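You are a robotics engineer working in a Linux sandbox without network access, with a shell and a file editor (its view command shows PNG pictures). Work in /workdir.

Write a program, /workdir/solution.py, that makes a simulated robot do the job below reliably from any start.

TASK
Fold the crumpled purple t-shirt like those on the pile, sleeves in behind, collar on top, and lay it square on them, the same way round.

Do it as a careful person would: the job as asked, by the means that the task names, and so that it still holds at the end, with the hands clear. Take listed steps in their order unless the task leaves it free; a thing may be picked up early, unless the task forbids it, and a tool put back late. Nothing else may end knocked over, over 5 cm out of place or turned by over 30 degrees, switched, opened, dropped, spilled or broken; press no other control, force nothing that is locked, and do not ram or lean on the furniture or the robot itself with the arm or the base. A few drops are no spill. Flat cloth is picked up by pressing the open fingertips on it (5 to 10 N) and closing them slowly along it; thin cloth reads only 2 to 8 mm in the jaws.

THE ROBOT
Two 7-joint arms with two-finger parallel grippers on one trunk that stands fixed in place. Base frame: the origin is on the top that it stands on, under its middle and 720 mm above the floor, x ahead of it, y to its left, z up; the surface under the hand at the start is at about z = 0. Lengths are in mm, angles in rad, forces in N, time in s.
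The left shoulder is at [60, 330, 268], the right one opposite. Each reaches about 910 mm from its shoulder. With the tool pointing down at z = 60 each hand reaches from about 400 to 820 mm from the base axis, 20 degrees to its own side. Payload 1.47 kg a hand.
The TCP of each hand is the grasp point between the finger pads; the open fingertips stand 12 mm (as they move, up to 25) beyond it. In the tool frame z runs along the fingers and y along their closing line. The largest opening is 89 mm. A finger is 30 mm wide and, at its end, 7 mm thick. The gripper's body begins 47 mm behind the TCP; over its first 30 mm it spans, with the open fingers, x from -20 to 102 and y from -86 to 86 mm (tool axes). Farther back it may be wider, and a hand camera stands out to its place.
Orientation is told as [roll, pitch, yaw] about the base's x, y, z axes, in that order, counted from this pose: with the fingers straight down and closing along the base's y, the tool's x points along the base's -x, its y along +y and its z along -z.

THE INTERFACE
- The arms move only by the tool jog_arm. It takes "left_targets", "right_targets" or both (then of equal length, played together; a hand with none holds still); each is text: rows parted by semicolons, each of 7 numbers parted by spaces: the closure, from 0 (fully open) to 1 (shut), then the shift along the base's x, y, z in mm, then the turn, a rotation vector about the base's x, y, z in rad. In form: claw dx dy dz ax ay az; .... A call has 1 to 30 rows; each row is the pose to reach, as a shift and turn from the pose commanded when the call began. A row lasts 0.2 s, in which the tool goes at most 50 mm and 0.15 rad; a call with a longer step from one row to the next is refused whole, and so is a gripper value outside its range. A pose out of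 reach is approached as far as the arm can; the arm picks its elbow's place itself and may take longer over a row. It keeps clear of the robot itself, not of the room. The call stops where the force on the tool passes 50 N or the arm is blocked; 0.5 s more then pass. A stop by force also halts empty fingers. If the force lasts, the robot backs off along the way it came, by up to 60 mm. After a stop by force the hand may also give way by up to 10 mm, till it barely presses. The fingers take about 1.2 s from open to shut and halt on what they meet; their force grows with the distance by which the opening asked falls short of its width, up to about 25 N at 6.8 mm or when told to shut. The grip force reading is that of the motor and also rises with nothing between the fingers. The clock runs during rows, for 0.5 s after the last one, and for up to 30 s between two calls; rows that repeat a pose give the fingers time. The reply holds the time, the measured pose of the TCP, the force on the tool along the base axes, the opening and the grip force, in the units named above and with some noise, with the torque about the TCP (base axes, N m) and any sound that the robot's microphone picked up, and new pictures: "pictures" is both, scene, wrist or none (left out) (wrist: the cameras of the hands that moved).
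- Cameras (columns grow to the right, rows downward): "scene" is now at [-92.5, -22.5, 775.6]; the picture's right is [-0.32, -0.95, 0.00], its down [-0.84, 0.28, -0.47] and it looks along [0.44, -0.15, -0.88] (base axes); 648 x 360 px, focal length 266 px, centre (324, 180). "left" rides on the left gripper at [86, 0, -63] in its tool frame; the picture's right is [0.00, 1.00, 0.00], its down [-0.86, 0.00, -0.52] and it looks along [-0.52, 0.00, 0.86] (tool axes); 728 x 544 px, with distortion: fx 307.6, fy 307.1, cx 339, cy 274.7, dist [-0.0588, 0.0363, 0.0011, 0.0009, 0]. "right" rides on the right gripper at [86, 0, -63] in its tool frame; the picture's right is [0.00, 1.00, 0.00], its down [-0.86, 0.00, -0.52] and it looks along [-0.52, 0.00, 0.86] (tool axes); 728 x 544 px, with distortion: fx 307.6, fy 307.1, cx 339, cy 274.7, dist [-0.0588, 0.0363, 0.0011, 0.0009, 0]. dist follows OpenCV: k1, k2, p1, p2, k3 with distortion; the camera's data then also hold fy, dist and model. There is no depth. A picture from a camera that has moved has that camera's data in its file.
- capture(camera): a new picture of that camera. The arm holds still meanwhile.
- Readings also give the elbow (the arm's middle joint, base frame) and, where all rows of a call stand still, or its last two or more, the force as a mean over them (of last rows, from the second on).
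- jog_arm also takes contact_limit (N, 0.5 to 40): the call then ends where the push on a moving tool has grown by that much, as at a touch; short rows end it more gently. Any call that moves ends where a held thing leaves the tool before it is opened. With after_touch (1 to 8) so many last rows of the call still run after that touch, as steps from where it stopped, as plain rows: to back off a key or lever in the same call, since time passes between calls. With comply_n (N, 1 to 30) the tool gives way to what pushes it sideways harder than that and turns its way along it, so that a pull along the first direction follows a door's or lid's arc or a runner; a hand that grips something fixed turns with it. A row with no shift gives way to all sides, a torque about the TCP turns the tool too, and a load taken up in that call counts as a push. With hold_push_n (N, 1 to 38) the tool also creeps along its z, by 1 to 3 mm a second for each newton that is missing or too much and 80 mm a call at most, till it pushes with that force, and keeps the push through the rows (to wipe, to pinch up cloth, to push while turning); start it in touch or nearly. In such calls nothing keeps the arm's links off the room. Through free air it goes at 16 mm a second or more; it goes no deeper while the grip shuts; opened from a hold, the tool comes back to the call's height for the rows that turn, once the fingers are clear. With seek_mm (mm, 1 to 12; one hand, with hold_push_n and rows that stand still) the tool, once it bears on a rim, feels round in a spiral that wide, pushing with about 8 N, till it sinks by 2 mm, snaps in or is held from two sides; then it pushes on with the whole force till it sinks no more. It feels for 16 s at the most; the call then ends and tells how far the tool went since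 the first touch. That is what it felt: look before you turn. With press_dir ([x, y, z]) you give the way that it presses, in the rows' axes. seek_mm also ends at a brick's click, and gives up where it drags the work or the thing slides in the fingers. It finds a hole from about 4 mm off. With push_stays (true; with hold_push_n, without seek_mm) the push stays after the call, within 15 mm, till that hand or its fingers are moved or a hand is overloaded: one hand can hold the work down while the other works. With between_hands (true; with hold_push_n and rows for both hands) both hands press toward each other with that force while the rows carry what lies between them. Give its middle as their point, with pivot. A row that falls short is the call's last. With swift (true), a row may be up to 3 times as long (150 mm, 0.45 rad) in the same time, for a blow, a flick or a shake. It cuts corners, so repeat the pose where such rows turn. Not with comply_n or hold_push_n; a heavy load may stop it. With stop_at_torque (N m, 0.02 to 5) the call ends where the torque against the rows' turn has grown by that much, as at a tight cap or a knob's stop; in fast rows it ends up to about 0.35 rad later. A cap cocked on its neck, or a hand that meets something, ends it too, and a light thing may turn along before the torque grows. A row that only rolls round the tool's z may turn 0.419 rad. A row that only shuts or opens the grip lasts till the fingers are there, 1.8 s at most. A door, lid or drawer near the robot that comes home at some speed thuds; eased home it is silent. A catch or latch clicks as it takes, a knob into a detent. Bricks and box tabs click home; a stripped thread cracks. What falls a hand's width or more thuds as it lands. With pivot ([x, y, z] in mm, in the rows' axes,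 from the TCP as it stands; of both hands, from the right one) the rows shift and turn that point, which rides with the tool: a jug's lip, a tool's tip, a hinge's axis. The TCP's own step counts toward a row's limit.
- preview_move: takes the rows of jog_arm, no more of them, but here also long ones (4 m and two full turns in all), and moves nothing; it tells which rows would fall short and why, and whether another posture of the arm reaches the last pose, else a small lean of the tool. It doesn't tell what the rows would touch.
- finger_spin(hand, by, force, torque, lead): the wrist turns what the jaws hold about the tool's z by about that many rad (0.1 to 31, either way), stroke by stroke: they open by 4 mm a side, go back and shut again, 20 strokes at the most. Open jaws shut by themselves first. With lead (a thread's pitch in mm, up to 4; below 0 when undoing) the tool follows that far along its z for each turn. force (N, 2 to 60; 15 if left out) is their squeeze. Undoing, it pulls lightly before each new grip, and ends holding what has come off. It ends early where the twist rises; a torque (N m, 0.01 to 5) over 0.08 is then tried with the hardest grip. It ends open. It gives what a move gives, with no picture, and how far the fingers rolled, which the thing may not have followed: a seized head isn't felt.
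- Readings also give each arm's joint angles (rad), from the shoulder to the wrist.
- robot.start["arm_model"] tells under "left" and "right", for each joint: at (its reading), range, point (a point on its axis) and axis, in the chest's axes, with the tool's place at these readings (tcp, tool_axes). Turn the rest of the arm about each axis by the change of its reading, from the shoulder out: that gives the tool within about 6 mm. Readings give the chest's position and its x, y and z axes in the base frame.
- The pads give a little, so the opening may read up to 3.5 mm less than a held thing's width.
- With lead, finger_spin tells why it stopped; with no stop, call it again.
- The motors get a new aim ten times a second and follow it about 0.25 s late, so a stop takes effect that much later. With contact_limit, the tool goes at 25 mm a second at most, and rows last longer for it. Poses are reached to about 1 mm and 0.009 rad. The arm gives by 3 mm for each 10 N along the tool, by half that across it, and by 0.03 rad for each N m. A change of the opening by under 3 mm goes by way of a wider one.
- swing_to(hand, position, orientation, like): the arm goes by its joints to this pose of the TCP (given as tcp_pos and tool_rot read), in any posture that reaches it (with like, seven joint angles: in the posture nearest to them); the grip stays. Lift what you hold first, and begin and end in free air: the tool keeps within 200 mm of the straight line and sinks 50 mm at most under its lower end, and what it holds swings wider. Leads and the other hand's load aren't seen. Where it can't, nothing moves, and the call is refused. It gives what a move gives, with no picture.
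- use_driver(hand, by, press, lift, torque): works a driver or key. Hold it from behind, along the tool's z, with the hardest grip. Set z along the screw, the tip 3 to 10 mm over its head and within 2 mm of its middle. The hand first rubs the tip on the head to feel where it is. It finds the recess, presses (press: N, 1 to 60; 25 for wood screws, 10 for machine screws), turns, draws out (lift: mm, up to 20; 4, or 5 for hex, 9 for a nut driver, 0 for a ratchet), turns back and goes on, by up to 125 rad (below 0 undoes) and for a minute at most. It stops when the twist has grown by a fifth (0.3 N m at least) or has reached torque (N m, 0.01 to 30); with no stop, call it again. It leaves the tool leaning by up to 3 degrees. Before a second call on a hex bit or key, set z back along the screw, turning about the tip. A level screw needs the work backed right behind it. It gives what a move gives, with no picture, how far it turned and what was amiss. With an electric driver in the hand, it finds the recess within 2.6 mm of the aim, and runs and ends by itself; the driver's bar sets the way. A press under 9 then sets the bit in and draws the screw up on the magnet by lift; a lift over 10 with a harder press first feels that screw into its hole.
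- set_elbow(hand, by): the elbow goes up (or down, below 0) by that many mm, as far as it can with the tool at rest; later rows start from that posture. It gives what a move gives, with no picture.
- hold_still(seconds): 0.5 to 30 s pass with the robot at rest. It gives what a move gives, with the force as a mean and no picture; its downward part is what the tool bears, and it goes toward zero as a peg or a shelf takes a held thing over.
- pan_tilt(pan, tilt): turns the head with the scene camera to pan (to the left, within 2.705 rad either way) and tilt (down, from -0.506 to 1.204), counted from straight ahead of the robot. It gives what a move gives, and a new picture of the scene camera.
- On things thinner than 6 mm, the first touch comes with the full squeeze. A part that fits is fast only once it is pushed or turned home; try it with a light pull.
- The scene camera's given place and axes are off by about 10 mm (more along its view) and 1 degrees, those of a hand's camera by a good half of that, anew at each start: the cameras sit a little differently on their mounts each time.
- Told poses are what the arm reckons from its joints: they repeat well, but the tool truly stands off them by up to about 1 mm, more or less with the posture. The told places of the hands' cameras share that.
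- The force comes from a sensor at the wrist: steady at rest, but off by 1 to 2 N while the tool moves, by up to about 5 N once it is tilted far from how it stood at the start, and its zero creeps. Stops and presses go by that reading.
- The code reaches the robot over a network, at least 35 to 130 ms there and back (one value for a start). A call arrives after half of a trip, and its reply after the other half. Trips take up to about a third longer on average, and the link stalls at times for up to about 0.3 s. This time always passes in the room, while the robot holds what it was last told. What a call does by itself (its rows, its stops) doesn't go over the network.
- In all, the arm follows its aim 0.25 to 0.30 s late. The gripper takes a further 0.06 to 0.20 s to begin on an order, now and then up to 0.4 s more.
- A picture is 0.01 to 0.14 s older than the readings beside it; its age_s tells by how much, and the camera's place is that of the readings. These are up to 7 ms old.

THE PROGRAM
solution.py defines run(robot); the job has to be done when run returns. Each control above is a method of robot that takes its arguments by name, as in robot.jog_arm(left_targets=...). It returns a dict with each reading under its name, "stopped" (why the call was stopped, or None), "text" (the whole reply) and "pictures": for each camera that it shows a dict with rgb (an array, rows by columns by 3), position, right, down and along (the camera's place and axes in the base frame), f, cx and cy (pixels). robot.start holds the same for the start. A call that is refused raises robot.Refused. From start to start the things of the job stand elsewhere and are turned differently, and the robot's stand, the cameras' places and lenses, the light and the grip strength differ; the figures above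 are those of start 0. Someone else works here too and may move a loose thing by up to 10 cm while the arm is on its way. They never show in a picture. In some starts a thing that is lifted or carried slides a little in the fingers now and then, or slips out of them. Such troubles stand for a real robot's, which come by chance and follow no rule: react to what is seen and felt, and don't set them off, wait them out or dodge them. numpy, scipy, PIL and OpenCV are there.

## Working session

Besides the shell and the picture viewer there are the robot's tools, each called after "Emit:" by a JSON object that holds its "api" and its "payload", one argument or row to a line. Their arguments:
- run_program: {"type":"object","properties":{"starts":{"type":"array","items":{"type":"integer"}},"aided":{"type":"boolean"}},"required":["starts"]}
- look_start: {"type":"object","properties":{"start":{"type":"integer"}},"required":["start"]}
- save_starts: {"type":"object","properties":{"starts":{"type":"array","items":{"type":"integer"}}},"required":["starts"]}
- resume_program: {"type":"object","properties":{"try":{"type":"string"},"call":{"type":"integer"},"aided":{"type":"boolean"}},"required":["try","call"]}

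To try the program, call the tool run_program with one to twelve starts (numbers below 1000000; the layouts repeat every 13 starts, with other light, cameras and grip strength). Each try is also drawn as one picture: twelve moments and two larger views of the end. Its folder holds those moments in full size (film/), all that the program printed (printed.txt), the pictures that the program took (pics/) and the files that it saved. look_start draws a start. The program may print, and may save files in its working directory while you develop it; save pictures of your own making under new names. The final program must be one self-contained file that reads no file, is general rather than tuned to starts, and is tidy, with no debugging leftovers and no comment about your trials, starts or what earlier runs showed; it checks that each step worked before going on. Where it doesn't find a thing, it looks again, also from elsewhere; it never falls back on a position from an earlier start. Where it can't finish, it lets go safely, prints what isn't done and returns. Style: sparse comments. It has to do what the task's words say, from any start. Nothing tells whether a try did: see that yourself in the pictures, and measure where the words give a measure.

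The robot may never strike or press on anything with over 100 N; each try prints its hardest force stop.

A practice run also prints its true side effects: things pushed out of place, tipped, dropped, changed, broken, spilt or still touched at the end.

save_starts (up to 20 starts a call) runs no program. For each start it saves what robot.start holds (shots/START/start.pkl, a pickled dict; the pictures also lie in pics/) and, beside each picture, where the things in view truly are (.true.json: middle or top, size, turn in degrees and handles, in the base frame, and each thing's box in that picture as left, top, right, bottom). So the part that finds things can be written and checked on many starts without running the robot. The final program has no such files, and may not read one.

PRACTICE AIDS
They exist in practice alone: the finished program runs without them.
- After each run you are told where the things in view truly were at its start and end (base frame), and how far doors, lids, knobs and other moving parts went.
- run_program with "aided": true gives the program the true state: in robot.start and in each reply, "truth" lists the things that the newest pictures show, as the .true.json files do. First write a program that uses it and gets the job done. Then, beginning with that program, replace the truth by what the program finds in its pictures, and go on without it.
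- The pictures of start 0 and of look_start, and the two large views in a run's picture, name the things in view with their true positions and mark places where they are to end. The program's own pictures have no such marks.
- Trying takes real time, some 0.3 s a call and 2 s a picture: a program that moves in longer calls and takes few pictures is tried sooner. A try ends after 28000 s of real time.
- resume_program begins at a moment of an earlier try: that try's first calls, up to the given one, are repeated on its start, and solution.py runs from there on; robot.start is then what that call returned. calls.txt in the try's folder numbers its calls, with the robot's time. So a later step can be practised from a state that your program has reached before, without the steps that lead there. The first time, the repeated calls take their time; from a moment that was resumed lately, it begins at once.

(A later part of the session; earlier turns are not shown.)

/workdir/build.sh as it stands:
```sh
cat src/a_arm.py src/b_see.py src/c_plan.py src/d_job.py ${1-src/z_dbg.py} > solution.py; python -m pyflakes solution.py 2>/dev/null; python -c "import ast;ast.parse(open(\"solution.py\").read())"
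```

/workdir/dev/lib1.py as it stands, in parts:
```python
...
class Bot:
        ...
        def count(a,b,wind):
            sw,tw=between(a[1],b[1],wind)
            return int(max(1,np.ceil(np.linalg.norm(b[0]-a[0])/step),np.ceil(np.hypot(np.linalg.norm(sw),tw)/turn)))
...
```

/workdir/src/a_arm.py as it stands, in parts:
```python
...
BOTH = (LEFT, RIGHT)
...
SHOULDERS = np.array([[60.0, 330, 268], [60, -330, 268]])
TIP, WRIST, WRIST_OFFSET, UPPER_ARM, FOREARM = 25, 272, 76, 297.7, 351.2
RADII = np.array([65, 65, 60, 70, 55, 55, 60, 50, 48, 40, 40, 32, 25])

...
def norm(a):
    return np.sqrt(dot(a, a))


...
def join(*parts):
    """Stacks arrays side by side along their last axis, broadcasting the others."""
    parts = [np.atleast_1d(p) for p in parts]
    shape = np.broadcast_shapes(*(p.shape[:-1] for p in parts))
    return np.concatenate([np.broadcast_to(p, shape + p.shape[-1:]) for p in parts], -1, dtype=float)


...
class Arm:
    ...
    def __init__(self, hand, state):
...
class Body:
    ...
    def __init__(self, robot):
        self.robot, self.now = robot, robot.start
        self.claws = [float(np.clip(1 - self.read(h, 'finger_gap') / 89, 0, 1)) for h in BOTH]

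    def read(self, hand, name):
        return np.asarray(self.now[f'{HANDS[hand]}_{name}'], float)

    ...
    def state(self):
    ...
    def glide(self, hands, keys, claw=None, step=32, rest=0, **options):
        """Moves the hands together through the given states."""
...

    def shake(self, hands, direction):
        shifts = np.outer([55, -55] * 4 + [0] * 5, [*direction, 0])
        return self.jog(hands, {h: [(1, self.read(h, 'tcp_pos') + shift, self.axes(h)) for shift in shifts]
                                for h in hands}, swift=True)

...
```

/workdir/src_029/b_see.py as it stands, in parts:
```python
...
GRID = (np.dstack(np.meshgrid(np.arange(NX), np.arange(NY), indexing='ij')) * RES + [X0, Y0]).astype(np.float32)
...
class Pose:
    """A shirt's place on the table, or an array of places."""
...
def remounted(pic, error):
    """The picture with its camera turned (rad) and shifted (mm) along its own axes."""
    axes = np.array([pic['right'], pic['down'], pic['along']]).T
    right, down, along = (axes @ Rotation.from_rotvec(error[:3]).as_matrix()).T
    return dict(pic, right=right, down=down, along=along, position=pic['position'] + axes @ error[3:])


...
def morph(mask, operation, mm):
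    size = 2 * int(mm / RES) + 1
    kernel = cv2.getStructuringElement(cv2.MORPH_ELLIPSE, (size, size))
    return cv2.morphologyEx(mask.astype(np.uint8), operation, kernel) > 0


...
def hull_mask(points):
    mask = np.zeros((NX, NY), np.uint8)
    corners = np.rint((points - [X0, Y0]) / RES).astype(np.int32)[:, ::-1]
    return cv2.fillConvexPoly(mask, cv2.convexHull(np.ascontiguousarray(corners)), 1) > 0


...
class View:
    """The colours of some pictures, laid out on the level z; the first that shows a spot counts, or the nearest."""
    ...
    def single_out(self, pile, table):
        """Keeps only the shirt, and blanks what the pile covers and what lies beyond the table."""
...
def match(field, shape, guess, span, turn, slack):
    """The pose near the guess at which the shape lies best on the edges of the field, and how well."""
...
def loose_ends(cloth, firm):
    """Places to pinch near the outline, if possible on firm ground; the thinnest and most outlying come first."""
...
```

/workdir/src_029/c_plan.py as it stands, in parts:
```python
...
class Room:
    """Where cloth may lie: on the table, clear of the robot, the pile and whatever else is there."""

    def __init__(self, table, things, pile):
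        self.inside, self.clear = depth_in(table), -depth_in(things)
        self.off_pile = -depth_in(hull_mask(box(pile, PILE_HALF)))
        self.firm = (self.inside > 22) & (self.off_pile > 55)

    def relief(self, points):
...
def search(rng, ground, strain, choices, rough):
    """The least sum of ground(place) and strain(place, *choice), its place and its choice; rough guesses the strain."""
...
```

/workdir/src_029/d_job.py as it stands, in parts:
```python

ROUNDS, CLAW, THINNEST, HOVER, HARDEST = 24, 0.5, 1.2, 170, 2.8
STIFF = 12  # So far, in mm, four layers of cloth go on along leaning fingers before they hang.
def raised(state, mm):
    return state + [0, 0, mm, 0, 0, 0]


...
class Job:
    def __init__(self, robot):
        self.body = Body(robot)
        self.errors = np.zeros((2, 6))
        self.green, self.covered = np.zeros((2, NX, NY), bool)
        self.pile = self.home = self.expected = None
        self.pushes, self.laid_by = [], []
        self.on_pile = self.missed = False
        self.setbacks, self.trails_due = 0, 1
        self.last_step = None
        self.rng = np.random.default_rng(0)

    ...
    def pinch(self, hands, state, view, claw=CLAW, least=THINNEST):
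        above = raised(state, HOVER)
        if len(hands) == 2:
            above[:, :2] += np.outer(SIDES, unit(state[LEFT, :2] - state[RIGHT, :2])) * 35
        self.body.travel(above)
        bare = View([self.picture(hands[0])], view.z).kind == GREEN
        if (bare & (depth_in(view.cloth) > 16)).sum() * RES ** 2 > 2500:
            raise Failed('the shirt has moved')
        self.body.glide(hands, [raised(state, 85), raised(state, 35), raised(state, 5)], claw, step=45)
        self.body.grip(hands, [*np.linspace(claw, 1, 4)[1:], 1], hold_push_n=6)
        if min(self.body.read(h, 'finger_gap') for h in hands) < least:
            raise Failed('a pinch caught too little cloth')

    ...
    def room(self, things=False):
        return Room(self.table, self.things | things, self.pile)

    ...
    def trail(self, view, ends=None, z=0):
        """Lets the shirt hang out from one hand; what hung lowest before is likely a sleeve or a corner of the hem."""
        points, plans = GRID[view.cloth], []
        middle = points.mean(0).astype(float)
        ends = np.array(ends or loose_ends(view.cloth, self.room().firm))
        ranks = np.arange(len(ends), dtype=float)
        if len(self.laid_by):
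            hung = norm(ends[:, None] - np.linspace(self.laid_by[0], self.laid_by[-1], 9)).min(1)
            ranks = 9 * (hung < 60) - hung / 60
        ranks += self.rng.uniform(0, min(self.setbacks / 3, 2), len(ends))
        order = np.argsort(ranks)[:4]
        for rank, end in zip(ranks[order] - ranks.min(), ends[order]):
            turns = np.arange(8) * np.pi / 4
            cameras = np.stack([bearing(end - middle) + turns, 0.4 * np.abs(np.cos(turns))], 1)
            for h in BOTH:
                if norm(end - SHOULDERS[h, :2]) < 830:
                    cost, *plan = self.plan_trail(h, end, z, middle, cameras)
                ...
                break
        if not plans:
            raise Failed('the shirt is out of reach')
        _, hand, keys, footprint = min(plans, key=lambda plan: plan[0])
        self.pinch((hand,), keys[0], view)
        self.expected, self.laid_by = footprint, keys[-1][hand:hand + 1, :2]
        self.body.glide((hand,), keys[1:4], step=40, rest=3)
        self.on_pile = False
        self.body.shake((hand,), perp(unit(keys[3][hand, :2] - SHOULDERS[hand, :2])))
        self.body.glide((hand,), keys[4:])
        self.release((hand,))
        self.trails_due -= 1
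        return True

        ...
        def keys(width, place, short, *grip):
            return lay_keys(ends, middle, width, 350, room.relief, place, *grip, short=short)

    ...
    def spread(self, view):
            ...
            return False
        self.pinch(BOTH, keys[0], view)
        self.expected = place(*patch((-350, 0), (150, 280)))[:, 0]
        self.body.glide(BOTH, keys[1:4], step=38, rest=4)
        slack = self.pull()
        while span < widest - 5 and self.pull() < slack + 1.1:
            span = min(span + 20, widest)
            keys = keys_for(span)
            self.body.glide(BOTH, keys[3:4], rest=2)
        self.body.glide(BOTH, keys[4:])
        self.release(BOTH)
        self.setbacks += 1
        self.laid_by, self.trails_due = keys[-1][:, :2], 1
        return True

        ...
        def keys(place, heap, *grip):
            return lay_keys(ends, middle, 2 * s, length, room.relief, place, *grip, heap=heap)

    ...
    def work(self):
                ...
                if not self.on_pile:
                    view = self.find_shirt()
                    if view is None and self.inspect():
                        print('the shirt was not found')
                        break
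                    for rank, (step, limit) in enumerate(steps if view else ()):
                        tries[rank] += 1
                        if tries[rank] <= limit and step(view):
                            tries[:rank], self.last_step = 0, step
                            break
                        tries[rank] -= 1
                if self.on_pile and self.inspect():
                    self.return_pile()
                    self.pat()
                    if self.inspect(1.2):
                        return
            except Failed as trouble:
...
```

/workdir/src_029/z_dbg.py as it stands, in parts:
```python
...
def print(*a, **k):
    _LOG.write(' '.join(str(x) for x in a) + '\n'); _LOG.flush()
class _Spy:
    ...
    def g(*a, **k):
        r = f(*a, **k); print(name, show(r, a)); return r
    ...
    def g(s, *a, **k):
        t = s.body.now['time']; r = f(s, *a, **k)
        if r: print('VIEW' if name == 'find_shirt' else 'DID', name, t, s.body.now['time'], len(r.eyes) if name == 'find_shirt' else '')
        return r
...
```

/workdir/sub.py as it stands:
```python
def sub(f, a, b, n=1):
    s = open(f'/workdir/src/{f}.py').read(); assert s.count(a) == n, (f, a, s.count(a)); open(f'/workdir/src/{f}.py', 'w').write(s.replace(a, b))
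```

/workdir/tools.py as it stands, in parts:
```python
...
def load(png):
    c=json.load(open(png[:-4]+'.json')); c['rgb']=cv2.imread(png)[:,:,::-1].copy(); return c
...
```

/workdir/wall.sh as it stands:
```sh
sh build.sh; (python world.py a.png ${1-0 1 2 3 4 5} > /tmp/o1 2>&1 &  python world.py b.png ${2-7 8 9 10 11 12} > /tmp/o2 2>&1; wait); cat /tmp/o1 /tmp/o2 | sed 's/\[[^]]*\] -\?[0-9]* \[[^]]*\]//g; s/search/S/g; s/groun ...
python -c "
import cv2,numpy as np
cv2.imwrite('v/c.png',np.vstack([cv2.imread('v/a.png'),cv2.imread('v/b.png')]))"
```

```bash
cd /workdir && python - <<'E'
from sub import sub
sub('a_arm','1.5 * np.maximum(tip[..., 2] - 240, 0))','1.5 * np.maximum(tip[..., 2] - 200, 0))')
E
cat trec4.py 2>/dev/null | head -5; cat rec4.py | head -50; cat mkset2.py; cat world.py | head -150
```

```text
from rec3 import *
import trec
last=[]; ch=trec.cheapest
def cheap(p,c,l): last.append(c.min() if len(c) else 99); return ch(p,c,l+3*(l>10))
trec.cheapest=cheap
A,B=[],[]
for n in PRE:
    v=getv(n); t=S[n]['truth']; last.clear()
    p=find_shoulders(v); q=find_hem(v); H=np.array(t['own_corners'])[:2,:2]
    if p: A.append((round(float(last[0]),1),int(norm(p(0,-20)-t['neck'][:2])),n))
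    if q: K=q(np.array([170,-170]),6-LENGTH); B.append((round(float(last[1]),1),int(min(norm(K-H).max(),norm(K-H[::-1]).max())),n))
P(len(A),[a for a in sorted(A) if a[1]>30]); P(len(B),sorted(B)[34:],[a for a in sorted(B)[:34] if a[1]>35])
import resource; P(resource.getrusage(0).ru_maxrss)
import sys,re,glob
from tools import *
out=pickle.load(open('set.pkl','rb')); out=[e for e in out if e['name'][:2] in('16','19','20','21')]
for run in ('013','014','015'):
  for d in sorted(glob.glob(f'runs/{run}_start*')):
    k=int(d.split('start')[1]); T=open(d+'/log.txt').read(); m=re.search(r'mount_errors \[\[(.*?)\]\n \[(.*?)\]\]',T)
    err=np.array([[float(x) for x in g.split()] for g in m.groups()])/[57,57,57,1,1,1] if m else np.zeros((2,6))
    pics=sorted(glob.glob(d+'/pics/*.png')); nums=[int(p.split('/')[-1][:3]) for p in pics if 'scene' not in p]; caps=[x for x in nums if nums.count(x)==1]
    L=T.split('\n'); last=None; pile=None; f=None; cnt=0
    if sum('>> taken' in l for l in L)!=len(caps): print(d,'mismatch',sum('>> taken' in l for l in L),len(caps)); continue
    for l in L:
        if '>> taken' in l: n=caps.pop(0); f=[p for p in pics if int(p.split('/')[-1][:3])==n][-1]
        elif l.startswith('#'): f=None
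        m=re.match(r'   truth pile (\[.*\]) (.*)',l)
        if m and eval(m.group(1))[2]>20: pile=(*eval(m.group(1))[:2],float(m.group(2)))
        if l.startswith('   truth {') and f and pile:
            t=eval(l[9:]); P=np.array(t['own_corners']+[t['neck']]); c=json.load(open(f[:-4]+'.json'))
            uv=project(c,P)
            if last is not None and np.abs(P-last).max()<15: continue
            if c['position'][2]<300 or not((uv>10)&(uv<[718,430])).all() or P[:,2].min()>30: continue
            last=P; cnt+=1
            if cnt>1: out.append(dict(name=f'{run[1:]}s{k} {n}',files=[f],err=err,pile=pile,k=k,truth=t,after='?'))
pickle.dump(out,open('set.pkl','wb')); print(len(out))
"""Stand-in world: drawn cloth states + kinematics. usage: world.py layouts..."""
import sys,os,time,glob,pickle,runpy,cv2,numpy as np
from fake import Fake,Rot,R0
import tcal as G
from tools import load,grid
V=lambda *a: np.array(a,float)
def table_of(k):
    k=0 if k==6 else k
    f=f'/workdir/v/table{k}.npy'
    if not os.path.exists(f):
        m=np.any([G.morph(G.View([load(p)],0).kind==G.GREEN,cv2.MORPH_OPEN,8) for p in glob.glob(f'/workdir/runs/014_start{k}/pics/*.png')],0)
        np.save(f,cv2.boxPoints(cv2.minAreaRect(G.GRID[G.pieces(m,1e5)[0]])))
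    return np.load(f)
PU,YE,WH,GR=(120,60,160),(240,200,60),(235,235,235),(70,110,80)
def mirror(p): return np.array(p+[(-a,b) for a,b in p[::-1]],float)
KEY=[(mirror([(35,-105),(47,-176)]),YE),(mirror([(50,-183),(50,-221)]),WH)]
DIAG=[(np.array([(-172,-467),(-174,-190),(-212,-209),(-267,-117),(-145,-46),(-68,-13),(-56,-2),(-45,-9),(-30,-14),(0,-17),(30,-14),(45,-9),(56,-2),(68,-13),(145,-46),(267,-117),(212,-209),(174,-191)],float),PU)]+KEY
HALF=[(mirror([(0,-10),(56,0),(174,-18),(174,-60),(260,-130),(205,-210),(174,-190),(174,-244)]),PU)]+KEY
FLAT=[(mirror([(0,-17),(30,-14),(45,-9),(56,-2),(68,-13),(145,-46),(267,-117),(212,-209),(174,-191),(174,-467)]),PU)]+KEY
PILE=[(mirror([(103,-30+3),(101,-250+3)])+[0,27],PU)]+[(p+[0,5],c) for p,c in KEY]
class World(Fake):
    def __init__(s,k):
        super().__init__(k,lambda n:[]); s.table=table_of(k); t=G.T[k]; s.pile=G.Pose(t[:2],np.radians(t[2]+90)); s.k=k
        import json
        c=[t for f in ('scene','left','right') for t in json.load(open(f'/workdir/shots/{k}/pics/000_{f}.true.json'))['things'] if t['name']=='purple t-shirt'][0]
        m=V(*c['centre'][:2]); s.shirt=[(m+0.8*(np.array(c['corners'])[:,:2]-m),PU)]
        s.claw={'left':0,'right':0}; s.path=[]; s.ims=[]; s.rng=np.random.default_rng(k); s.t=0
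        s.mount={}
        for h in s.ch:
            p,R=s.pose(h); c=s.start['pictures'][h]; s.mount[h]=(R.T@(c['position']-p),R.T@np.array([c['right'],c['down'],c['along']]).T)
        s.start['pictures']={h:s.shot(h) for h in ('left','right')}|{'scene':s.start['pictures']['scene']}
    def pose(s,h):
        p,R,_,_=s.ch[h].forward(s.q[h]); return p[0],R[0]
    def render(s,c):
        H,W=c['rgb'].shape[:2]; im=np.full((H,W,3),(200,190,170),np.uint8)
        def fill(P,z,col):
            P=np.concatenate([np.linspace(a,b,25) for a,b in zip(P,np.roll(P,-1,0))])
            d=np.c_[P,np.full(len(P),z)]-c['position']; ax=np.array([c['right'],c['down'],c['along']]); q=d@ax.T
            q[:,2]=np.maximum(q[:,2],np.hypot(q[:,0],q[:,1])/2.2)
            cv2.fillPoly(im,[np.rint(G.project(c,(q@ax+c['position']).astype(np.float32))).astype(np.int32)],col)
        fill(s.table,0,GR)
        for P,col in s.shirt: fill(P,5,col)
        for P,col in PILE: fill(s.pile.shifted(0,110)(*P.T),35,col)
        return dict(c,rgb=im)
    def shot(s,h):
        p,R=s.pose(h); a=R@s.mount[h][1]
        return s.render(dict(s.st['pictures'][h],position=p+R@s.mount[h][0],right=a[:,0],down=a[:,1],along=a[:,2]))
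    def capture(s,camera): return s.pan_tilt(0,1) if camera=='scene' else dict(text='',stopped=None,pictures={camera:s.shot(camera)})
    def pan_tilt(s,pan,tilt):
        a=V(np.cos(pan)*np.cos(tilt),np.sin(pan)*np.cos(tilt),-np.sin(tilt)); r=V(np.sin(pan),-np.cos(pan),0)
        return dict(s.reply(),pictures={'scene':s.render(dict(s.st['pictures']['scene'],along=a,right=r,down=np.cross(a,r)))})
    def reply(s):
        r=super().reply(); r['pictures']={}; r['time']=round(s.t,1)
        for h in s.ch: r[h+'_finger_gap']=max(6.,89*(1-s.claw[h]))
        return r
    def swing_to(s,**k): s.t+=2; return super().swing_to(**k)
    def snap(s,label):
        im=np.full((G.NX,G.NY,3),200,np.uint8); P=lambda a:[np.array([G.px(p) for p in a])]
        cv2.fillPoly(im,P(s.table),GR[::-1])
        for A,col in [(s.pile.shifted(0,110)(*A.T),c) for A,c in PILE]+s.shirt: cv2.fillPoly(im,P(A),col[::-1])
        for c in ((60,330),(60,-330),(0,0)): cv2.circle(im,G.px(c),30,(255,255,255),-1)
        for h,col in (('left',(0,0,255)),('right',(255,200,0))):
            A=[p[:2] for hh,p in s.path if hh==h]
            if A: cv2.polylines(im,P(A),False,col,3); cv2.circle(im,G.px(A[0]),8,col,-1)
        im=cv2.resize(im[50:520,100:780][::-1,::-1],None,fx=.4,fy=.4,interpolation=cv2.INTER_AREA); cv2.putText(im,f'{s.k} {label}',(3,14),0,.5,(0,0,0)); s.ims.append(im); s.path=[]
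    def jog_arm(s,**k):
        if k.get('swift'): return s.reply()
        hs=[h for h in s.ch if h+'_targets' in k]; tip=lambda h:s.pose(h)[0]+25*s.pose(h)[1][:,2]
        was={h:s.claw[h] for h in hs}; p0={h:tip(h) for h in hs}
        for h in hs:
            p,R=s.pose(h); last=np.zeros(7)
            for row in k[h+'_targets'].split(';'):
                v=np.array(row.split(),float); assert np.linalg.norm(v[1:4]-last[1:4])<=50 and (Rot.from_rotvec(v[4:])*Rot.from_rotvec(last[4:]).inv()).magnitude()<=0.15,(v,last)
                last=v; s.q[h]=s.ch[h].solve(s.q[h],p[None]+v[1:4],(Rot.from_rotvec(v[4:]).as_matrix()@R)[None],3,w=V(1,1,.3,1,1,1,1)); s.claw[h]=v[0]
                if v[0]>0.99 or (v[0]==0 and tip(h)[2]<10): s.path.append((h,tip(h)))
        s.t+=0.5+0.2*len(k[hs[0]+'_targets'].split(';'))
        h=hs[0]
        if s.claw[h]==0 and p0[h][2]<10 and tip(h)[2]<10:
            d=(tip(h)-p0[h])[:2]; s.pile=G.Pose(s.pile.at+d-30*G.unit(d),s.pile.angle); s.snap('push')
        if was[h]>.99 and s.claw[h]<.9 and s.path:
            A=[p for hh,p in s.path if hh==h]; A=[A[-1]+V(0,400*np.sign(-A[-1][1]),0)]+A if not any(G.norm((A[-1]-a)[:2])>70 for a in A) else A; d=G.unit(next((A[-1]-a)[:2] for a in A[::-1] if G.norm((A[-1]-a)[:2])>70)); at=np.mean([tip(x)[:2] for x in hs],0); F=G.Pose(at+d*(max(a[2] for a in A[-8:] if G.norm((A[-1]-a)[:2])<6)-A[-1][2]),G.bearing(d))
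            span=G.norm(tip(hs[0])-tip(hs[-1]))
            if len(hs)==1:
                Q=np.array(A)[::-1,:2]; u=np.r_[0,np.cumsum(G.norm(np.diff(Q,axis=0)))]; f=lambda l:V(np.interp(-l,u,Q[:,0]),np.interp(-l,u,Q[:,1]))
                s.shirt=[(np.array([f(l)+a*G.perp(G.unit(f(l)-f(l-30))) for a,l in mirror([(5,0),(70,-200),(70,-380),(10,-500)])]),PU)]; lab='trail'
            elif span>330:
                sg=s.rng.choice([1,-1]); u=V(.782,.623); s.face=s.rng.random()<.5
                if s.rng.random()<.6: s.shirt=[(F(sg*((P-[47.5,-292])@u),-((P-[47.5,-292])@G.perp(u))),c) for P,c in DIAG[:3 if s.face else 1]]; lab='A'
                else: s.shirt=[(F(*mirror([(265,0),(265,-30),(174,-70),(174,-320)]).T),PU)]+([(F.shifted(0,145)(*P.T),c) for P,c in [(mirror([(41,-145),(47,-176)]),YE),KEY[1]]] if s.face else []); lab="B"; s.fr=F.shifted(0,145)
                lab+=' up' if s.face else ' down'
            elif span>230:
                B=[p for hh,p in s.path if hh!=h]; m0=(A[0]+B[0])[:2]/2; top=max(p[2] for p in A); waist=top<420
                c0=s.shirt[0][0].mean(0); d0=(s.fr.l*-1) if waist else m0-c0
                cr=lambda a,b: a[0]*b[1]-a[1]*b[0]>0
                s.face^=cr(d0,A[0][:2]-m0)!=cr(d,A[-1][:2]-at)
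                s.fr=F.reversed().shifted(0,237) if waist else F.shifted(0,54) if span<280 else F.reversed().shifted(0,448)
                s.shirt=[(s.fr(*P.T),c) for P,c in (HALF if waist else FLAT)[:3 if s.face else 1]]; lab=('half' if waist else 'flat')+(' up' if s.face else ' down')
            else: s.shirt=[]; lab='side'
            s.snap(lab)
        r=s.reply()
        if k.get("pictures"): r['pictures']={h:s.shot(h) for h in hs}
        return r
if __name__=='__main__':
    rows=[]
    for k in map(int,sys.argv[2:]):
        os.makedirs(f'/tmp/d/start{k}',exist_ok=True); os.chdir(f'/tmp/d/start{k}'); w=World(k); t=time.time()
        g={}; exec(compile(open('/workdir/solution.py').read(),'/workdir/solution.py','exec'),g); g['mount_errors']=lambda shots: np.zeros((2,6)); g['ROUNDS']=8; g['Job'].inspect=lambda s,*a: True; g['Job'].view_packet=lambda s: g['View']([s.look(g['box'](s.pile, g['PILE_HALF']), 41, 380)[0]], 35)
        g['run'](w); g['_LOG'].close()
        print(k,'real',round(time.time()-t),'sim',round(w.t),' | '.join(l.strip()[:110] for l in open('log.txt') if l[0]!='#' and not l.startswith(('half','face','find_','VIEW','cpu','hems','inspect'))))
        rows+=(w.ims+[np.zeros((188,272,3),np.uint8)]*14)[:7*int(os.environ.get("R",1))]
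    cv2.imwrite('/workdir/v/'+sys.argv[1],grid(rows,7))
```

```bash
cd /workdir && cat > ends.py <<'E'
import sys,re,glob,pickle,os
from tools import load
exec(''.join(open(f'src/{n}.py').read() for n in ('a_arm','b_see','c_plan')))
def views(run):
  for d in sorted(glob.glob(f'runs/{run}_start*')):
    k=int(d.split('start')[1]); T=open(d+'/log.txt').read(); m=re.search(r'mount_errors \[\[(.*?)\]\n \[(.*?)\]\]',T)
    err=np.array([[float(x) for x in g.split()] for g in m.groups()])/[57,57,57,1,1,1]
    pics=sorted(glob.glob(d+'/pics/*.png')); nums=[int(p.split('/')[-1][:3]) for p in pics if 'scene' not in p]; caps=[x for x in nums if nums.count(x)==1]
    table=hull_mask(np.load(f'v/table{0 if k%13==6 else k%13}.npy')); things=np.any([norm(GRID - at) < r for at, r in zip((*SHOULDERS[:, :2], 0), (64, 64, 52))], 0)
    got=[]; js=[]; after=None; LL=T.split('\n')
    for il,l in enumerate(LL):
        if '>> taken' in l and not any(x.startswith(('SNAP two wag','SNAP pull')) for x in LL[il+1:il+5]): got.append(caps.pop(0))
        m=re.search(r"own_corners': (\[\[.*?\]\]).*neck': (\[.*?\])",l)
        if m: cs=np.array(eval(m.group(1))+[eval(m.group(2))])
        m=re.match(r'   truth pile (\[.*\]) (.*)',l)
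        if m and eval(m.group(1))[2]>20: pile=Pose(eval(m.group(1))[:2],np.radians(float(m.group(2))+90))
        if 'jog_arm' in l: js.append(np.array([eval(a) for a in re.findall(r'[LR] (\[.*?\]) g',l)]))
        if l.startswith('DID'):
            after=l.split()[1]; held=js[-2] if len(js)>1 else np.zeros((2,3)); held=held[held[:,2]<110,:2]
        if l.startswith('VIEW'):
            ns=got[-int(l.split()[-1]):]; fs=[[p for p in pics if int(p.split('/')[-1][:3])==n][-1] for n in ns]
            if after: yield f'{run}s{k} {ns[0]}',after,held,cs,(lambda fs=fs,pile=pile:(View([remounted(load(f),err[int('right' in f)]) for f in fs],6).single_out(pile,table&~morph(things,cv2.MORPH_DILATE,12)),Room(table,things,pile)))
            js=[]; after=None
if __name__=='__main__':
  out=[]
  for run in sys.argv[1:]:
    for name,after,held,cs,get in views(run):
        if after in('spread','trail') and len(held):
            v,room=get(); out.append((name,after,held,cs[:,:2],np.array(loose_ends(v.cloth,room.firm)),GRID[v.cloth][::7]))
  pickle.dump(out,open('/tmp/ends.pkl','wb')); print(len(out))
E
time python ends.py 029 026 && cat > /tmp/t.py <<'E'
import pickle,collections
exec(''.join(open(f'src/{n}.py').read() for n in ('a_arm','b_see','c_plan')))
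D=pickle.load(open('/tmp/ends.pkl','rb'))
lab=lambda p,C:(lambda x:'HHSSN'[x.argmin()] if x.min()<60 else 'hhssn'[x.argmin()])(norm(C-p))
for kind in ('spread','trail'):
 for w,wb in ((0,0),(0.2,0),(0.4,0),(0.7,0),(0,0.02),(0,0.04),(0,0.08),(0.2,0.03)):
  c=collections.Counter()
  for name,after,held,C,ends,P in D:
    if after!=kind: continue
    hung=norm(ends[:,None]-np.linspace(held[0],held[-1],9)).min(1)
    bulk=np.array([(norm(P-e)<75).sum()*7*4/100 for e in ends])
    r=9*(hung<60)-hung/60+w*np.arange(len(ends))+wb*bulk
    c[lab(ends[r.argmin()],C)]+=1
  print(kind,w,wb,sorted(c.items()))
E
python /tmp/t.py
```

```text
221
spread 0 0 [('H', 17), ('N', 1), ('S', 49), ('h', 21), ('n', 2), ('s', 9)]
spread 0.2 0 [('H', 30), ('N', 2), ('S', 57), ('h', 5), ('n', 1), ('s', 4)]
spread 0.4 0 [('H', 28), ('N', 2), ('S', 60), ('h', 4), ('n', 1), ('s', 4)]
spread 0.7 0 [('H', 31), ('N', 3), ('S', 56), ('h', 3), ('n', 2), ('s', 4)]
spread 0 0.02 [('H', 32), ('N', 2), ('S', 54), ('h', 5), ('n', 2), ('s', 4)]
spread 0 0.04 [('H', 31), ('N', 3), ('S', 55), ('h', 5), ('n', 1), ('s', 4)]
spread 0 0.08 [('H', 33), ('N', 5), ('S', 53), ('h', 3), ('n', 1), ('s', 4)]
spread 0.2 0.03 [('H', 31), ('N', 2), ('S', 59), ('h', 3), ('s', 4)]
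trail 0 0 [('H', 58), ('N', 14), ('S', 39), ('h', 3), ('n', 3), ('s', 5)]
trail 0.2 0 [('H', 59), ('N', 13), ('S', 39), ('h', 2), ('n', 3), ('s', 6)]
trail 0.4 0 [('H', 59), ('N', 13), ('S', 40), ('h', 2), ('n', 3), ('s', 5)]
trail 0.7 0 [('H', 59), ('N', 13), ('S', 40), ('h', 2), ('n', 3), ('s', 5)]
trail 0 0.02 [('H', 58), ('N', 12), ('S', 40), ('h', 2), ('n', 3), ('s', 7)]
trail 0 0.04 [('H', 58), ('N', 12), ('S', 41), ('h', 3), ('n', 3), ('s', 5)]
trail 0 0.08 [('H', 59), ('N', 10), ('S', 42), ('h', 4), ('n', 2), ('s', 5)]
trail 0.2 0.03 [('H', 58), ('N', 13), ('S', 39), ('h', 3), ('n', 3), ('s', 6)]
real	0m36.132s
user	0m35.604s
sys	0m1.271s
```

```bash
cd /workdir && grep -n -B4 -A1 "fell short" runs/029_start112/log.txt | cut -c1-330 | head -24; grep -h -B2 "fell short" runs/02[0-9]_start*/log.txt | grep -v "^--" | cut -c1-260 | grep -v "a move fell" | head -30
```

```text
259-   truth pile [569.0, -66.0, 31.0] 136.0
260-   truth pile [573.0, -67.0, 10.0] 134.0
261-#147 jog_arm real 1 t=338.5 L [193.0, -143.9, 187.1] g44.4 F[-0.1, 0.2, 0.1] q3=0.05 q7=-0.69 R [339.8, -429.7, 524.4] g31.2 F[0.0, -0.3, -0.2] q3=0.01 q7=-0.34 
262-   >> left hand out of reach, approached as far as the arm can: row 1 (row 1: the arm would meet the other arm; short by 34.0 mm and 0.0 rad)
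263:a move fell short
264-#148 swing_to real 1 t=340.4 L [411.1, 149.2, 270.9] g44.4 F[-0.2, -0.2, 0.4] q3=0.01 q7=-0.52 R [340.0, -429.5, 524.4] g31.2 F[0.0, -0.2, -0.2] q3=0.01 q7=-0.34 
--
282-   truth pile [569.0, -66.0, 31.0] 136.0
283-   truth pile [573.0, -67.0, 10.0] 134.0
284-#158 jog_arm real 1 t=355.4 L [193.9, -143.6, 185.5] g44.4 F[-0.5, 0.1, 0.4] q3=0.05 q7=-0.70 R [340.0, -429.5, 524.8] g31.2 F[-0.3, -0.5, -0.1] q3=0.00 q7=-0.34 
285-   >> left hand out of reach, approached as far as the arm can: row 1 (row 1: the arm would meet the other arm; short by 33.0 mm and 0.0 rad)
286:a move fell short
287-#159 swing_to real 1 t=357.4 L [410.7, 149.4, 270.3] g44.4 F[-0.3, -0.1, 0.1] q3=0.01 q7=-0.53 R [340.2, -429.2, 524.8] g31.2 F[0.3, -0.6, -0.3] q3=0.00 q7=-0.34 
--
305-   truth pile [569.0, -66.0, 31.0] 136.0
306-   truth pile [573.0, -67.0, 10.0] 134.0
307-#169 jog_arm real 1 t=371.9 L [193.2, -144.2, 190.1] g44.4 F[-0.2, 0.0, 0.4] q3=0.03 q7=-0.68 R [340.3, -430.0, 524.9] g31.2 F[0.3, -0.2, -0.4] q3=0.00 q7=-0.35 
308-   >> left hand out of reach, approached as far as the arm can: row 1 (row 1: the arm would meet the other arm; short by 37.0 mm and 0.0 rad)
309:a move fell short
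310-#170 swing_to real 2 t=374.5 L [410.7, 148.0, 273.1] g44.4 F[-0.2, 0.1, 0.2] q3=0.00 q7=-0.51 R [340.2, -430.0, 524.9] g31.2 F[0.2, -0.1, -0.2] q3=0.00 q7=-0.35 
--
328-   truth pile [569.0, -66.0, 31.0] 136.0
329-   truth pile [573.0, -67.0, 10.0] 134.0
330-#180 jog_arm real 1 t=389.2 L [193.1, -145.2, 187.0] g44.4 F[-0.1, 0.1, 0.2] q3=0.06 q7=-0.68 R [339.9, -429.9, 525.3] g31.2 F[0.1, -0.4, -0.3] q3=0.01 q7=-0.35 
#236 jog_arm real 15 t=585.0 L [202.3, -137.8, 213.3] g3.7 F[0.0, -0.6, -0.2] q3=0.17 q7=-1.12 R [339.9, -429.6, 524.9] g31.3 F[0.3, 0.0, 0.5] q3=0.00 q7=-0.34 
   >> left hand out of reach, approached as far as the arm can: row 19 (row 19: the arm would meet the other arm; short by 5.0 mm and 0.0 rad)
#37 jog_arm real 13 t=88.3 L [340.4, 430.1, 524.7] g44.7 F[0.5, 0.2, 0.3] q3=-0.02 q7=-0.33 R [468.1, -376.6, 691.7] g3.1 F[-0.5, 0.7, -0.7] q3=-0.59 q7=1.74 
   >> right hand out of reach, approached as far as the arm can: row 1 (row 1: the arm is stretched; short by 17.0 mm and 0.0 rad)
#37 jog_arm real 12 t=76.3 L [340.2, 430.1, 525.3] g43.9 F[0.1, 0.0, 0.0] q3=-0.02 q7=-0.33 R [442.6, -394.2, 690.7] g2.7 F[-0.7, 0.8, -0.8] q3=-0.51 q7=1.30 
   >> right hand out of reach, approached as far as the arm can: row 1 (row 1: the arm is stretched; short by 19.0 mm and 0.0 rad)
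#36 jog_arm real 11 t=79.5 L [205.1, -69.6, 692.5] g3.2 F[0.7, 0.2, -1.1] q3=0.68 q7=-0.31 R [340.2, -430.4, 524.6] g44.7 F[-0.3, -0.2, -0.1] q3=-0.02 q7=-0.33 
   >> left hand out of reach, approached as far as the arm can: row 1 (row 1: the arm is stretched; short by 17.0 mm and 0.0 rad)
#53 jog_arm real 19 t=118.2 L [428.0, 334.5, 690.6] g5.2 F[0.3, 0.7, -0.2] q3=-0.95 q7=1.28 R [340.4, -430.1, 524.5] g44.7 F[-0.1, 0.3, -0.1] q3=-0.02 q7=-0.33 
   >> left hand out of reach, approached as far as the arm can: row 1 (row 1: the arm is stretched; short by 19.0 mm and 0.0 rad)
#71 jog_arm real 10 t=155.1 L [195.3, -63.4, 690.0] g4.1 F[0.4, 0.6, -0.7] q3=0.67 q7=1.18 R [339.9, -430.1, 524.5] g44.7 F[-0.1, -0.1, -0.1] q3=-0.01 q7=-0.33 
   >> left hand out of reach, approached as far as the arm can: row 1 (row 1: the arm is stretched; short by 17.0 mm and 0.0 rad)
#88 jog_arm real 14 t=194.3 L [505.9, 396.1, 690.1] g6.1 F[0.2, -0.1, -0.4] q3=-0.91 q7=-0.03 R [340.1, -430.2, 524.8] g44.7 F[0.1, 0.0, -0.1] q3=-0.00 q7=-0.34 
   >> left hand out of reach, approached as far as the arm can: row 1 (row 1: the arm is stretched; short by 18.0 mm and 0.0 rad)
#66 jog_arm real 12 t=121.9 L [340.1, 429.9, 525.1] g88.8 F[-0.4, -0.2, -0.1] q3=-0.02 q7=-0.34 R [161.0, -155.3, 662.6] g2.3 F[0.2, 0.0, -1.0] q3=0.24 q7=-0.72 
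   >> right hand out of reach, approached as far as the arm can: row 1 (row 1: the arm is stretched; short by 50.0 mm and 0.0 rad)
#72 jog_arm real 10 t=131.9 L [340.1, 430.1, 354.7] g88.8 F[-0.2, -0.1, 0.0] q3=-0.01 q7=-0.34 R [163.3, -155.3, 662.2] g2.3 F[0.1, 0.4, -1.3] q3=0.32 q7=-0.72 
   >> right hand out of reach, approached as far as the arm can: row 1 (row 1: the arm is stretched; short by 53.0 mm and 0.0 rad)
#74 jog_arm real 11 t=134.9 L [340.1, 429.9, 354.7] g88.8 F[-0.4, 0.1, 0.0] q3=-0.01 q7=-0.34 R [162.1, -161.1, 687.0] g31.5 F[-0.5, -0.6, -0.4] q3=0.26 q7=-0.76 
   >> right hand out of reach, approached as far as the arm can: row 2 (row 2: the arm is stretched; short by 26.0 mm and 0.035 rad)
#88 jog_arm real 12 t=164.5 L [339.8, 430.1, 524.8] g88.8 F[-0.5, 0.2, 0.0] q3=-0.00 q7=-0.34 R [165.0, -152.5, 663.5] g3.9 F[0.1, -0.1, -0.7] q3=0.29 q7=-0.69 
   >> right hand out of reach, approached as far as the arm can: row 1 (row 1: the arm is stretched; short by 49.0 mm and 0.0 rad)
#94 jog_arm real 10 t=174.3 L [340.1, 430.1, 354.8] g88.8 F[-0.2, 0.1, -0.1] q3=-0.01 q7=-0.33 R [170.8, -154.4, 663.5] g3.9 F[-0.2, -0.5, -0.7] q3=0.36 q7=-0.68 
   >> right hand out of reach, approached as far as the arm can: row 1 (row 1: the arm is stretched; short by 51.0 mm and 0.0 rad)
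#96 jog_arm real 8 t=177.0 L [340.1, 429.9, 354.8] g88.8 F[-0.3, -0.1, 0.0] q3=-0.01 q7=-0.33 R [170.7, -156.7, 678.3] g31.3 F[-0.1, -0.5, -0.2] q3=0.33 q7=-0.70 
   >> right hand out of reach, approached as far as the arm can: row 1 (row 1: the arm is stretched; short by 10.0 mm and 0.035 rad)
#113 jog_arm real 17 t=215.4 L [292.6, 422.2, 675.2] g4.4 F[-0.6, 0.1, -0.5] q3=-1.16 q7=1.52 R [340.3, -430.2, 525.1] g31.3 F[0.0, -0.6, 0.2] q3=-0.02 q7=-0.33 
   >> left hand out of reach, approached as far as the arm can: row 1 (row 1: the arm is stretched; short by 36.0 mm and 0.0 rad)
#117 jog_arm real 11 t=226.0 L [202.9, -133.0, 694.0] g4.4 F[-0.9, 0.4, -0.2] q3=0.09 q7=1.57 R [340.9, -430.0, 354.7] g31.3 F[0.4, -0.9, -0.1] q3=-0.01 q7=-0.34 
   >> left hand out of reach, approached as far as the arm can: row 1 (row 1: the arm is stretched; short by 17.0 mm and 0.0 rad)
```

```bash
cd /workdir && python - <<'E'
from sub import sub
sub('a_arm','RADII = np.array([65, 65, 60,','RADII = np.array([110, 105, 60,')
sub('a_arm','''    def shake(self, hands, direction):
        shifts = np.outer([55, -55] * 4 + [0] * 5, [*direction, 0])''','''    def shake(self, hands, direction, to, fro):
        shifts = np.outer([to, fro] * 4 + [0] * 5, [*direction, 0])''')
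sub('d_job','SHOULDERS[hand, :2])))\n        self.body.glide((hand,), keys[4:])','SHOULDERS[hand, :2])), 55, -55)\n        self.body.glide((hand,), keys[4:])')
sub('d_job','''            self.body.glide(BOTH, keys[3:4], rest=2)
''','''            self.body.glide(BOTH, keys[3:4], rest=2)
        self.body.shake(BOTH, place.l, 110, 0)
''')
sub('d_job','ranks = 9 * (hung < 60) - hung / 60','ranks = 0.3 * ranks + 9 * (hung < 60) - hung / 60')
sub('d_job','self.pushes, self.laid_by = [], []','self.pushes, self.laid_by, self.shunned = [], [], []')
sub('d_job','''        above = raised(state, HOVER)
        if len(hands) == 2:''','''        self.shunned += [state[h, :2] for h in hands]
        above = raised(state, HOVER)
        if len(hands) == 2:''')
sub('d_job','return Room(self.table, self.things | things, self.pile)','return Room(self.table, self.things | things, self.pile, self.shunned)')
sub('d_job','tries[:rank], self.last_step = 0, step','tries[:rank], self.last_step, self.shunned = 0, step, []')
sub('c_plan','def __init__(self, table, things, pile):','def __init__(self, table, things, pile, shunned):')
sub('c_plan','''        self.firm = (self.inside > 22) & (self.off_pile > 55)
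''','''        self.firm = np.all([self.inside > 22, self.off_pile > 55, *(norm(GRID - spot) > 35 for spot in shunned)], 0)
''')
E
sed -i 's/Room(table,things,pile)/Room(table,things,pile,[])/' ends.py
time R=1 sh wall.sh "3 0 2" "10 6 8"
```

```text
3 real 12 sim 330 dock ((1.4155374), [(0, (-75.0)), (1, (-60.0))]) | make_room | S 0.88 g 0.01  | S 0.68 g 0.19  | trail | S 2.66 g 0.02  | why | why | spread | S 5.80 g 0.00  | why 0:strain0=0.7(q7 2.0) 3:strain0=0.5(q7 2.8) 4:strain0=0.5(q7 2.8) | flatten | S 3.27 g 0.02  | why 0:strain1=0.6(q7 2.5) | flatten | S 4.08 g 0.50  | why 0:strain0=0.9(q7 2.8) 1:strain0=0.6(q7 2.8) 2:strain0=0.7(q7 2.8) | why 0:clash=1.1 1:clash=0.9 1:strain0=0.6(q7 1.5) 2:clash=0.9 3:clash=0.6 4:clash=0.7 6:clash=0.9 | fold_half | side -51.0 [22.82 13.7  23.1  11.14 11.94 12.22 14.46 12.2  25.   12.31 26.04 13.64  9.31 11.26  1.85 10.9 ] | fold_sides 
0 real 13 sim 217 dock ((0.758346460088011), []) | S 0.65 g 0.08  | S 0.27 g 0.10  | trail | dock ((0.758346460088011), []) | S 1.50 g 0.09  | spread | dock ((0.758346460088011), []) | S 1.35 g 0.03  | flatten | dock ((0.758346460088011), []) | S 0.90 g 0.33  | fold_half | dock ((0.758346460088011), []) | side -51.0 [17.97 19.09 26.1  25.27  9.81  9.81  2.72  0.44 25.08 23.7  36.89 24.84  9.66  9.73  2.72  2.81] | fold_sides 
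2 real 10 sim 244 S 0.16 g 0.09  | S 0.21 g 0.00  | trail | S 0.31 g 0.03  | spread | S 0.62 g 0.04  | flatten | dock ((2.1286664), [(1, (255.0)), (0, (75.0))]) | S 0.50 g 0.05  | fold_half | dock ((2.0725734), [(1, (210.0))]) | side -51.0 [18.92 14.6  19.65 17.38 12.99  1.87 12.85  1.67 18.12 15.57 19.24 18.51  0.69  0.68  1.83  0.68] | fold_sides 
10 real 10 sim 291 dock ((1.4659622), [(0, (-90.0)), (1, (-60.0))]) | make_room | S 1.84 g 0.03  | S 0.72 g 0.03  | trail | S 2.67 g 0.01  | why | why | spread | S 2.85 g 0.01  | why 6:strain0=0.5(q7 2.4) 7:strain0=0.5(q7 2.4) | flatten | S 2.71 g 0.53  | why | why 0:clash=1.0 1:clash=0.8 2:clash=1.0 4:clash=0.5 5:clash=0.6 6:clash=0.9 | fold_half | side -51.0 [21.7  10.87 21.57 10.71  9.68  9.67  8.49  6.16 22.38 12.15 22.5  11.75  9.32 11.72  1.43 11.38] | fold_sides 
6 real 13 sim 216 dock ((0.7494503824693919), []) | S 0.64 g 0.08  | S 0.25 g 0.10  | trail | dock ((0.7494503824693919), []) | S 1.50 g 0.08  | spread | dock ((0.7494503824693919), []) | S 2.18 g 0.03  | why 0:strain0=1.0(q7 0.4) 3:strain1=0.6(q7 2.8) 4:strain1=0.6(q7 2.8) | flatten | dock ((0.7494503824693919), []) | S 0.85 g 0.35  | fold_half | dock ((0.7494503824693919), []) | side -51.0 [18.1  19.18 26.31 25.43  9.79  9.79  2.62  0.39 25.1  23.68 36.81 24.81  9.65  9.72  2.71  2.82] | fold_sides 
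8 real 9 sim 209 S 0.41 g 0.04  | S 0.24 g 0.02  | trail | S 2.09 g 0.08  | why | why | spread | S 3.29 g 0.08  | why 0:strain1=1.5(q7 0.7) 5:strain0=0.7(q7 2.0) | flatten | S 1.29 g 0.08  | fold_half | side -51.0 [21.43 12.73 21.03 11.3  10.95 11.04  2.05  1.53 20.41 10.78 20.83 16.88 11.78 11.73  3.19  1.69] | fold_sides 
real	0m36.479s
user	1m5.507s
sys	0m2.584s
```

View /workdir/v/c.png

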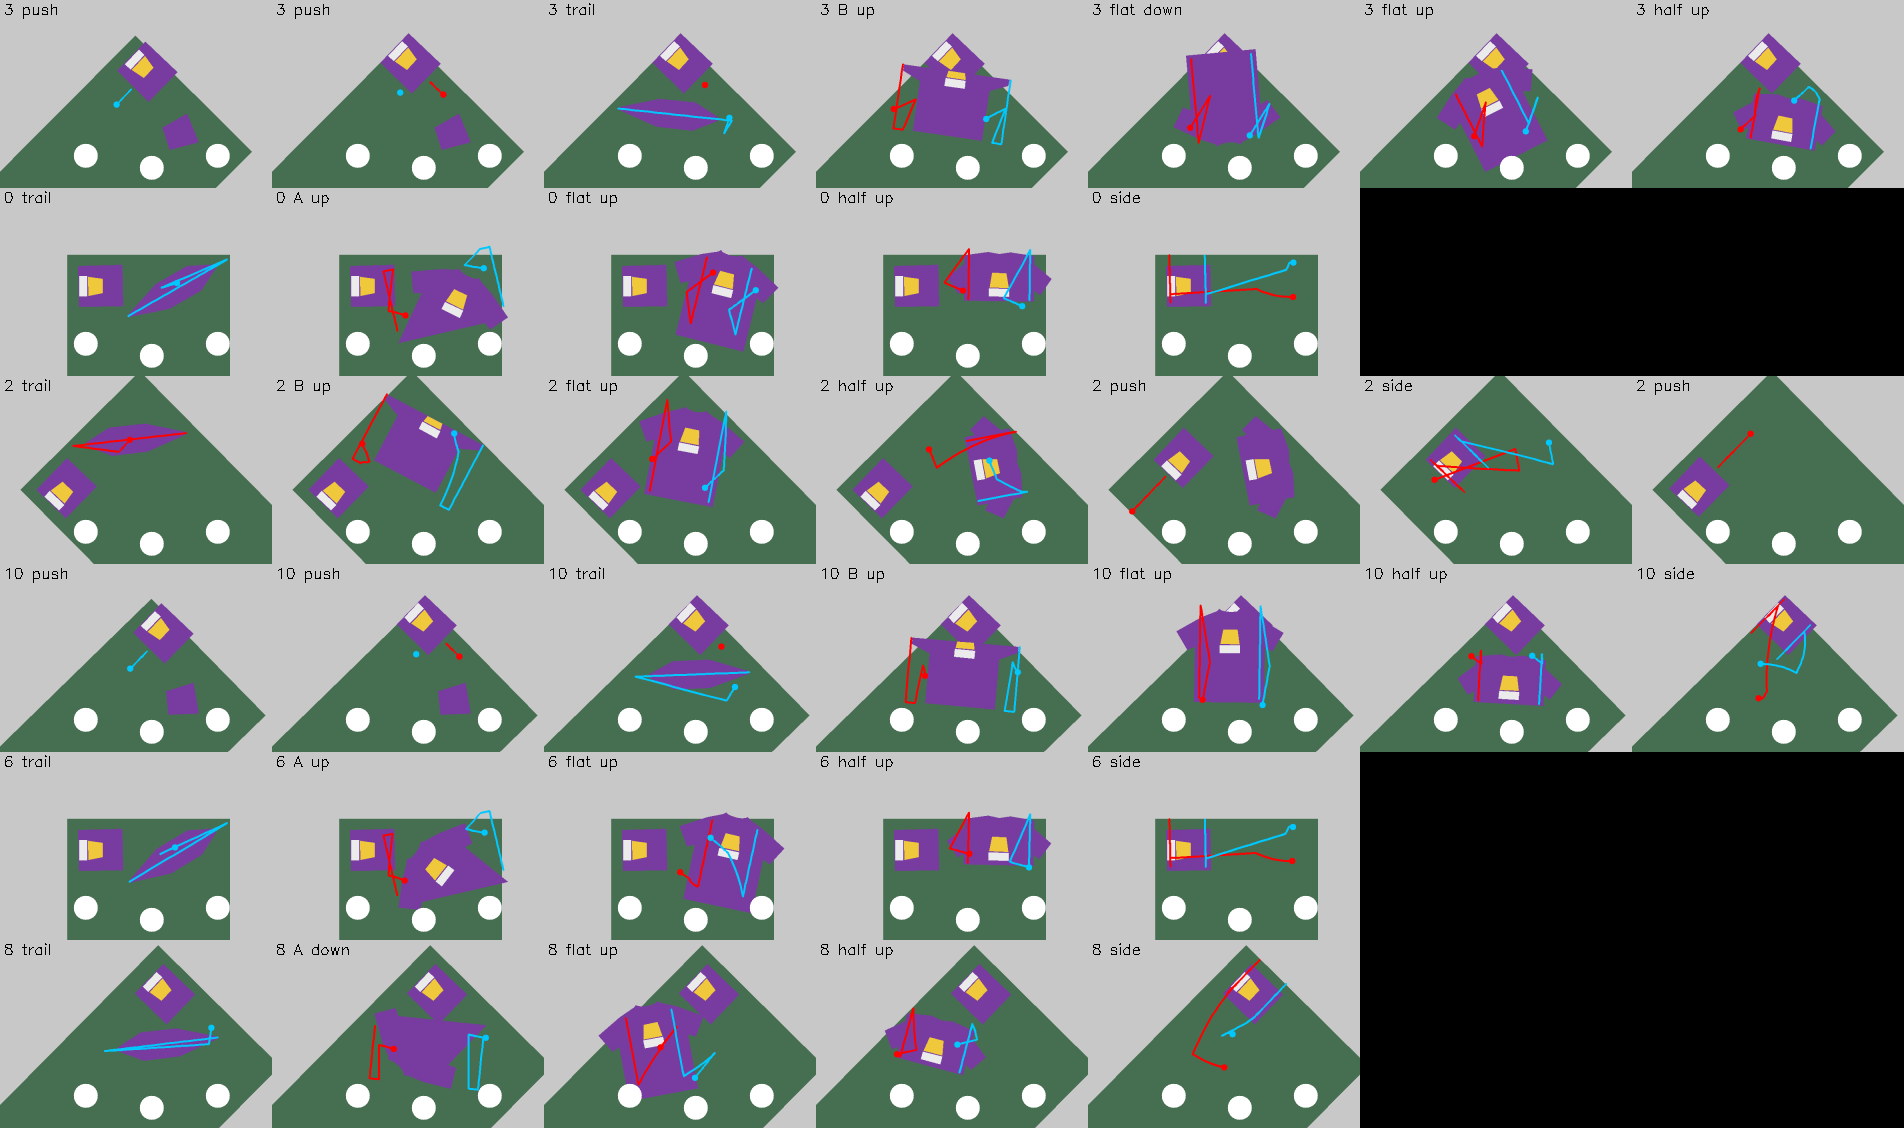

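```bash
cd /workdir && sed -i 's/^ROUNDS, CLAW, THINNEST, HOVER, HARDEST = 24,/ROUNDS, CLAW, THINNEST, HOVER, HARDEST = 14,/' src/d_job.py && sh build.sh && cp -r src src_031
```

```text
(no output)
```

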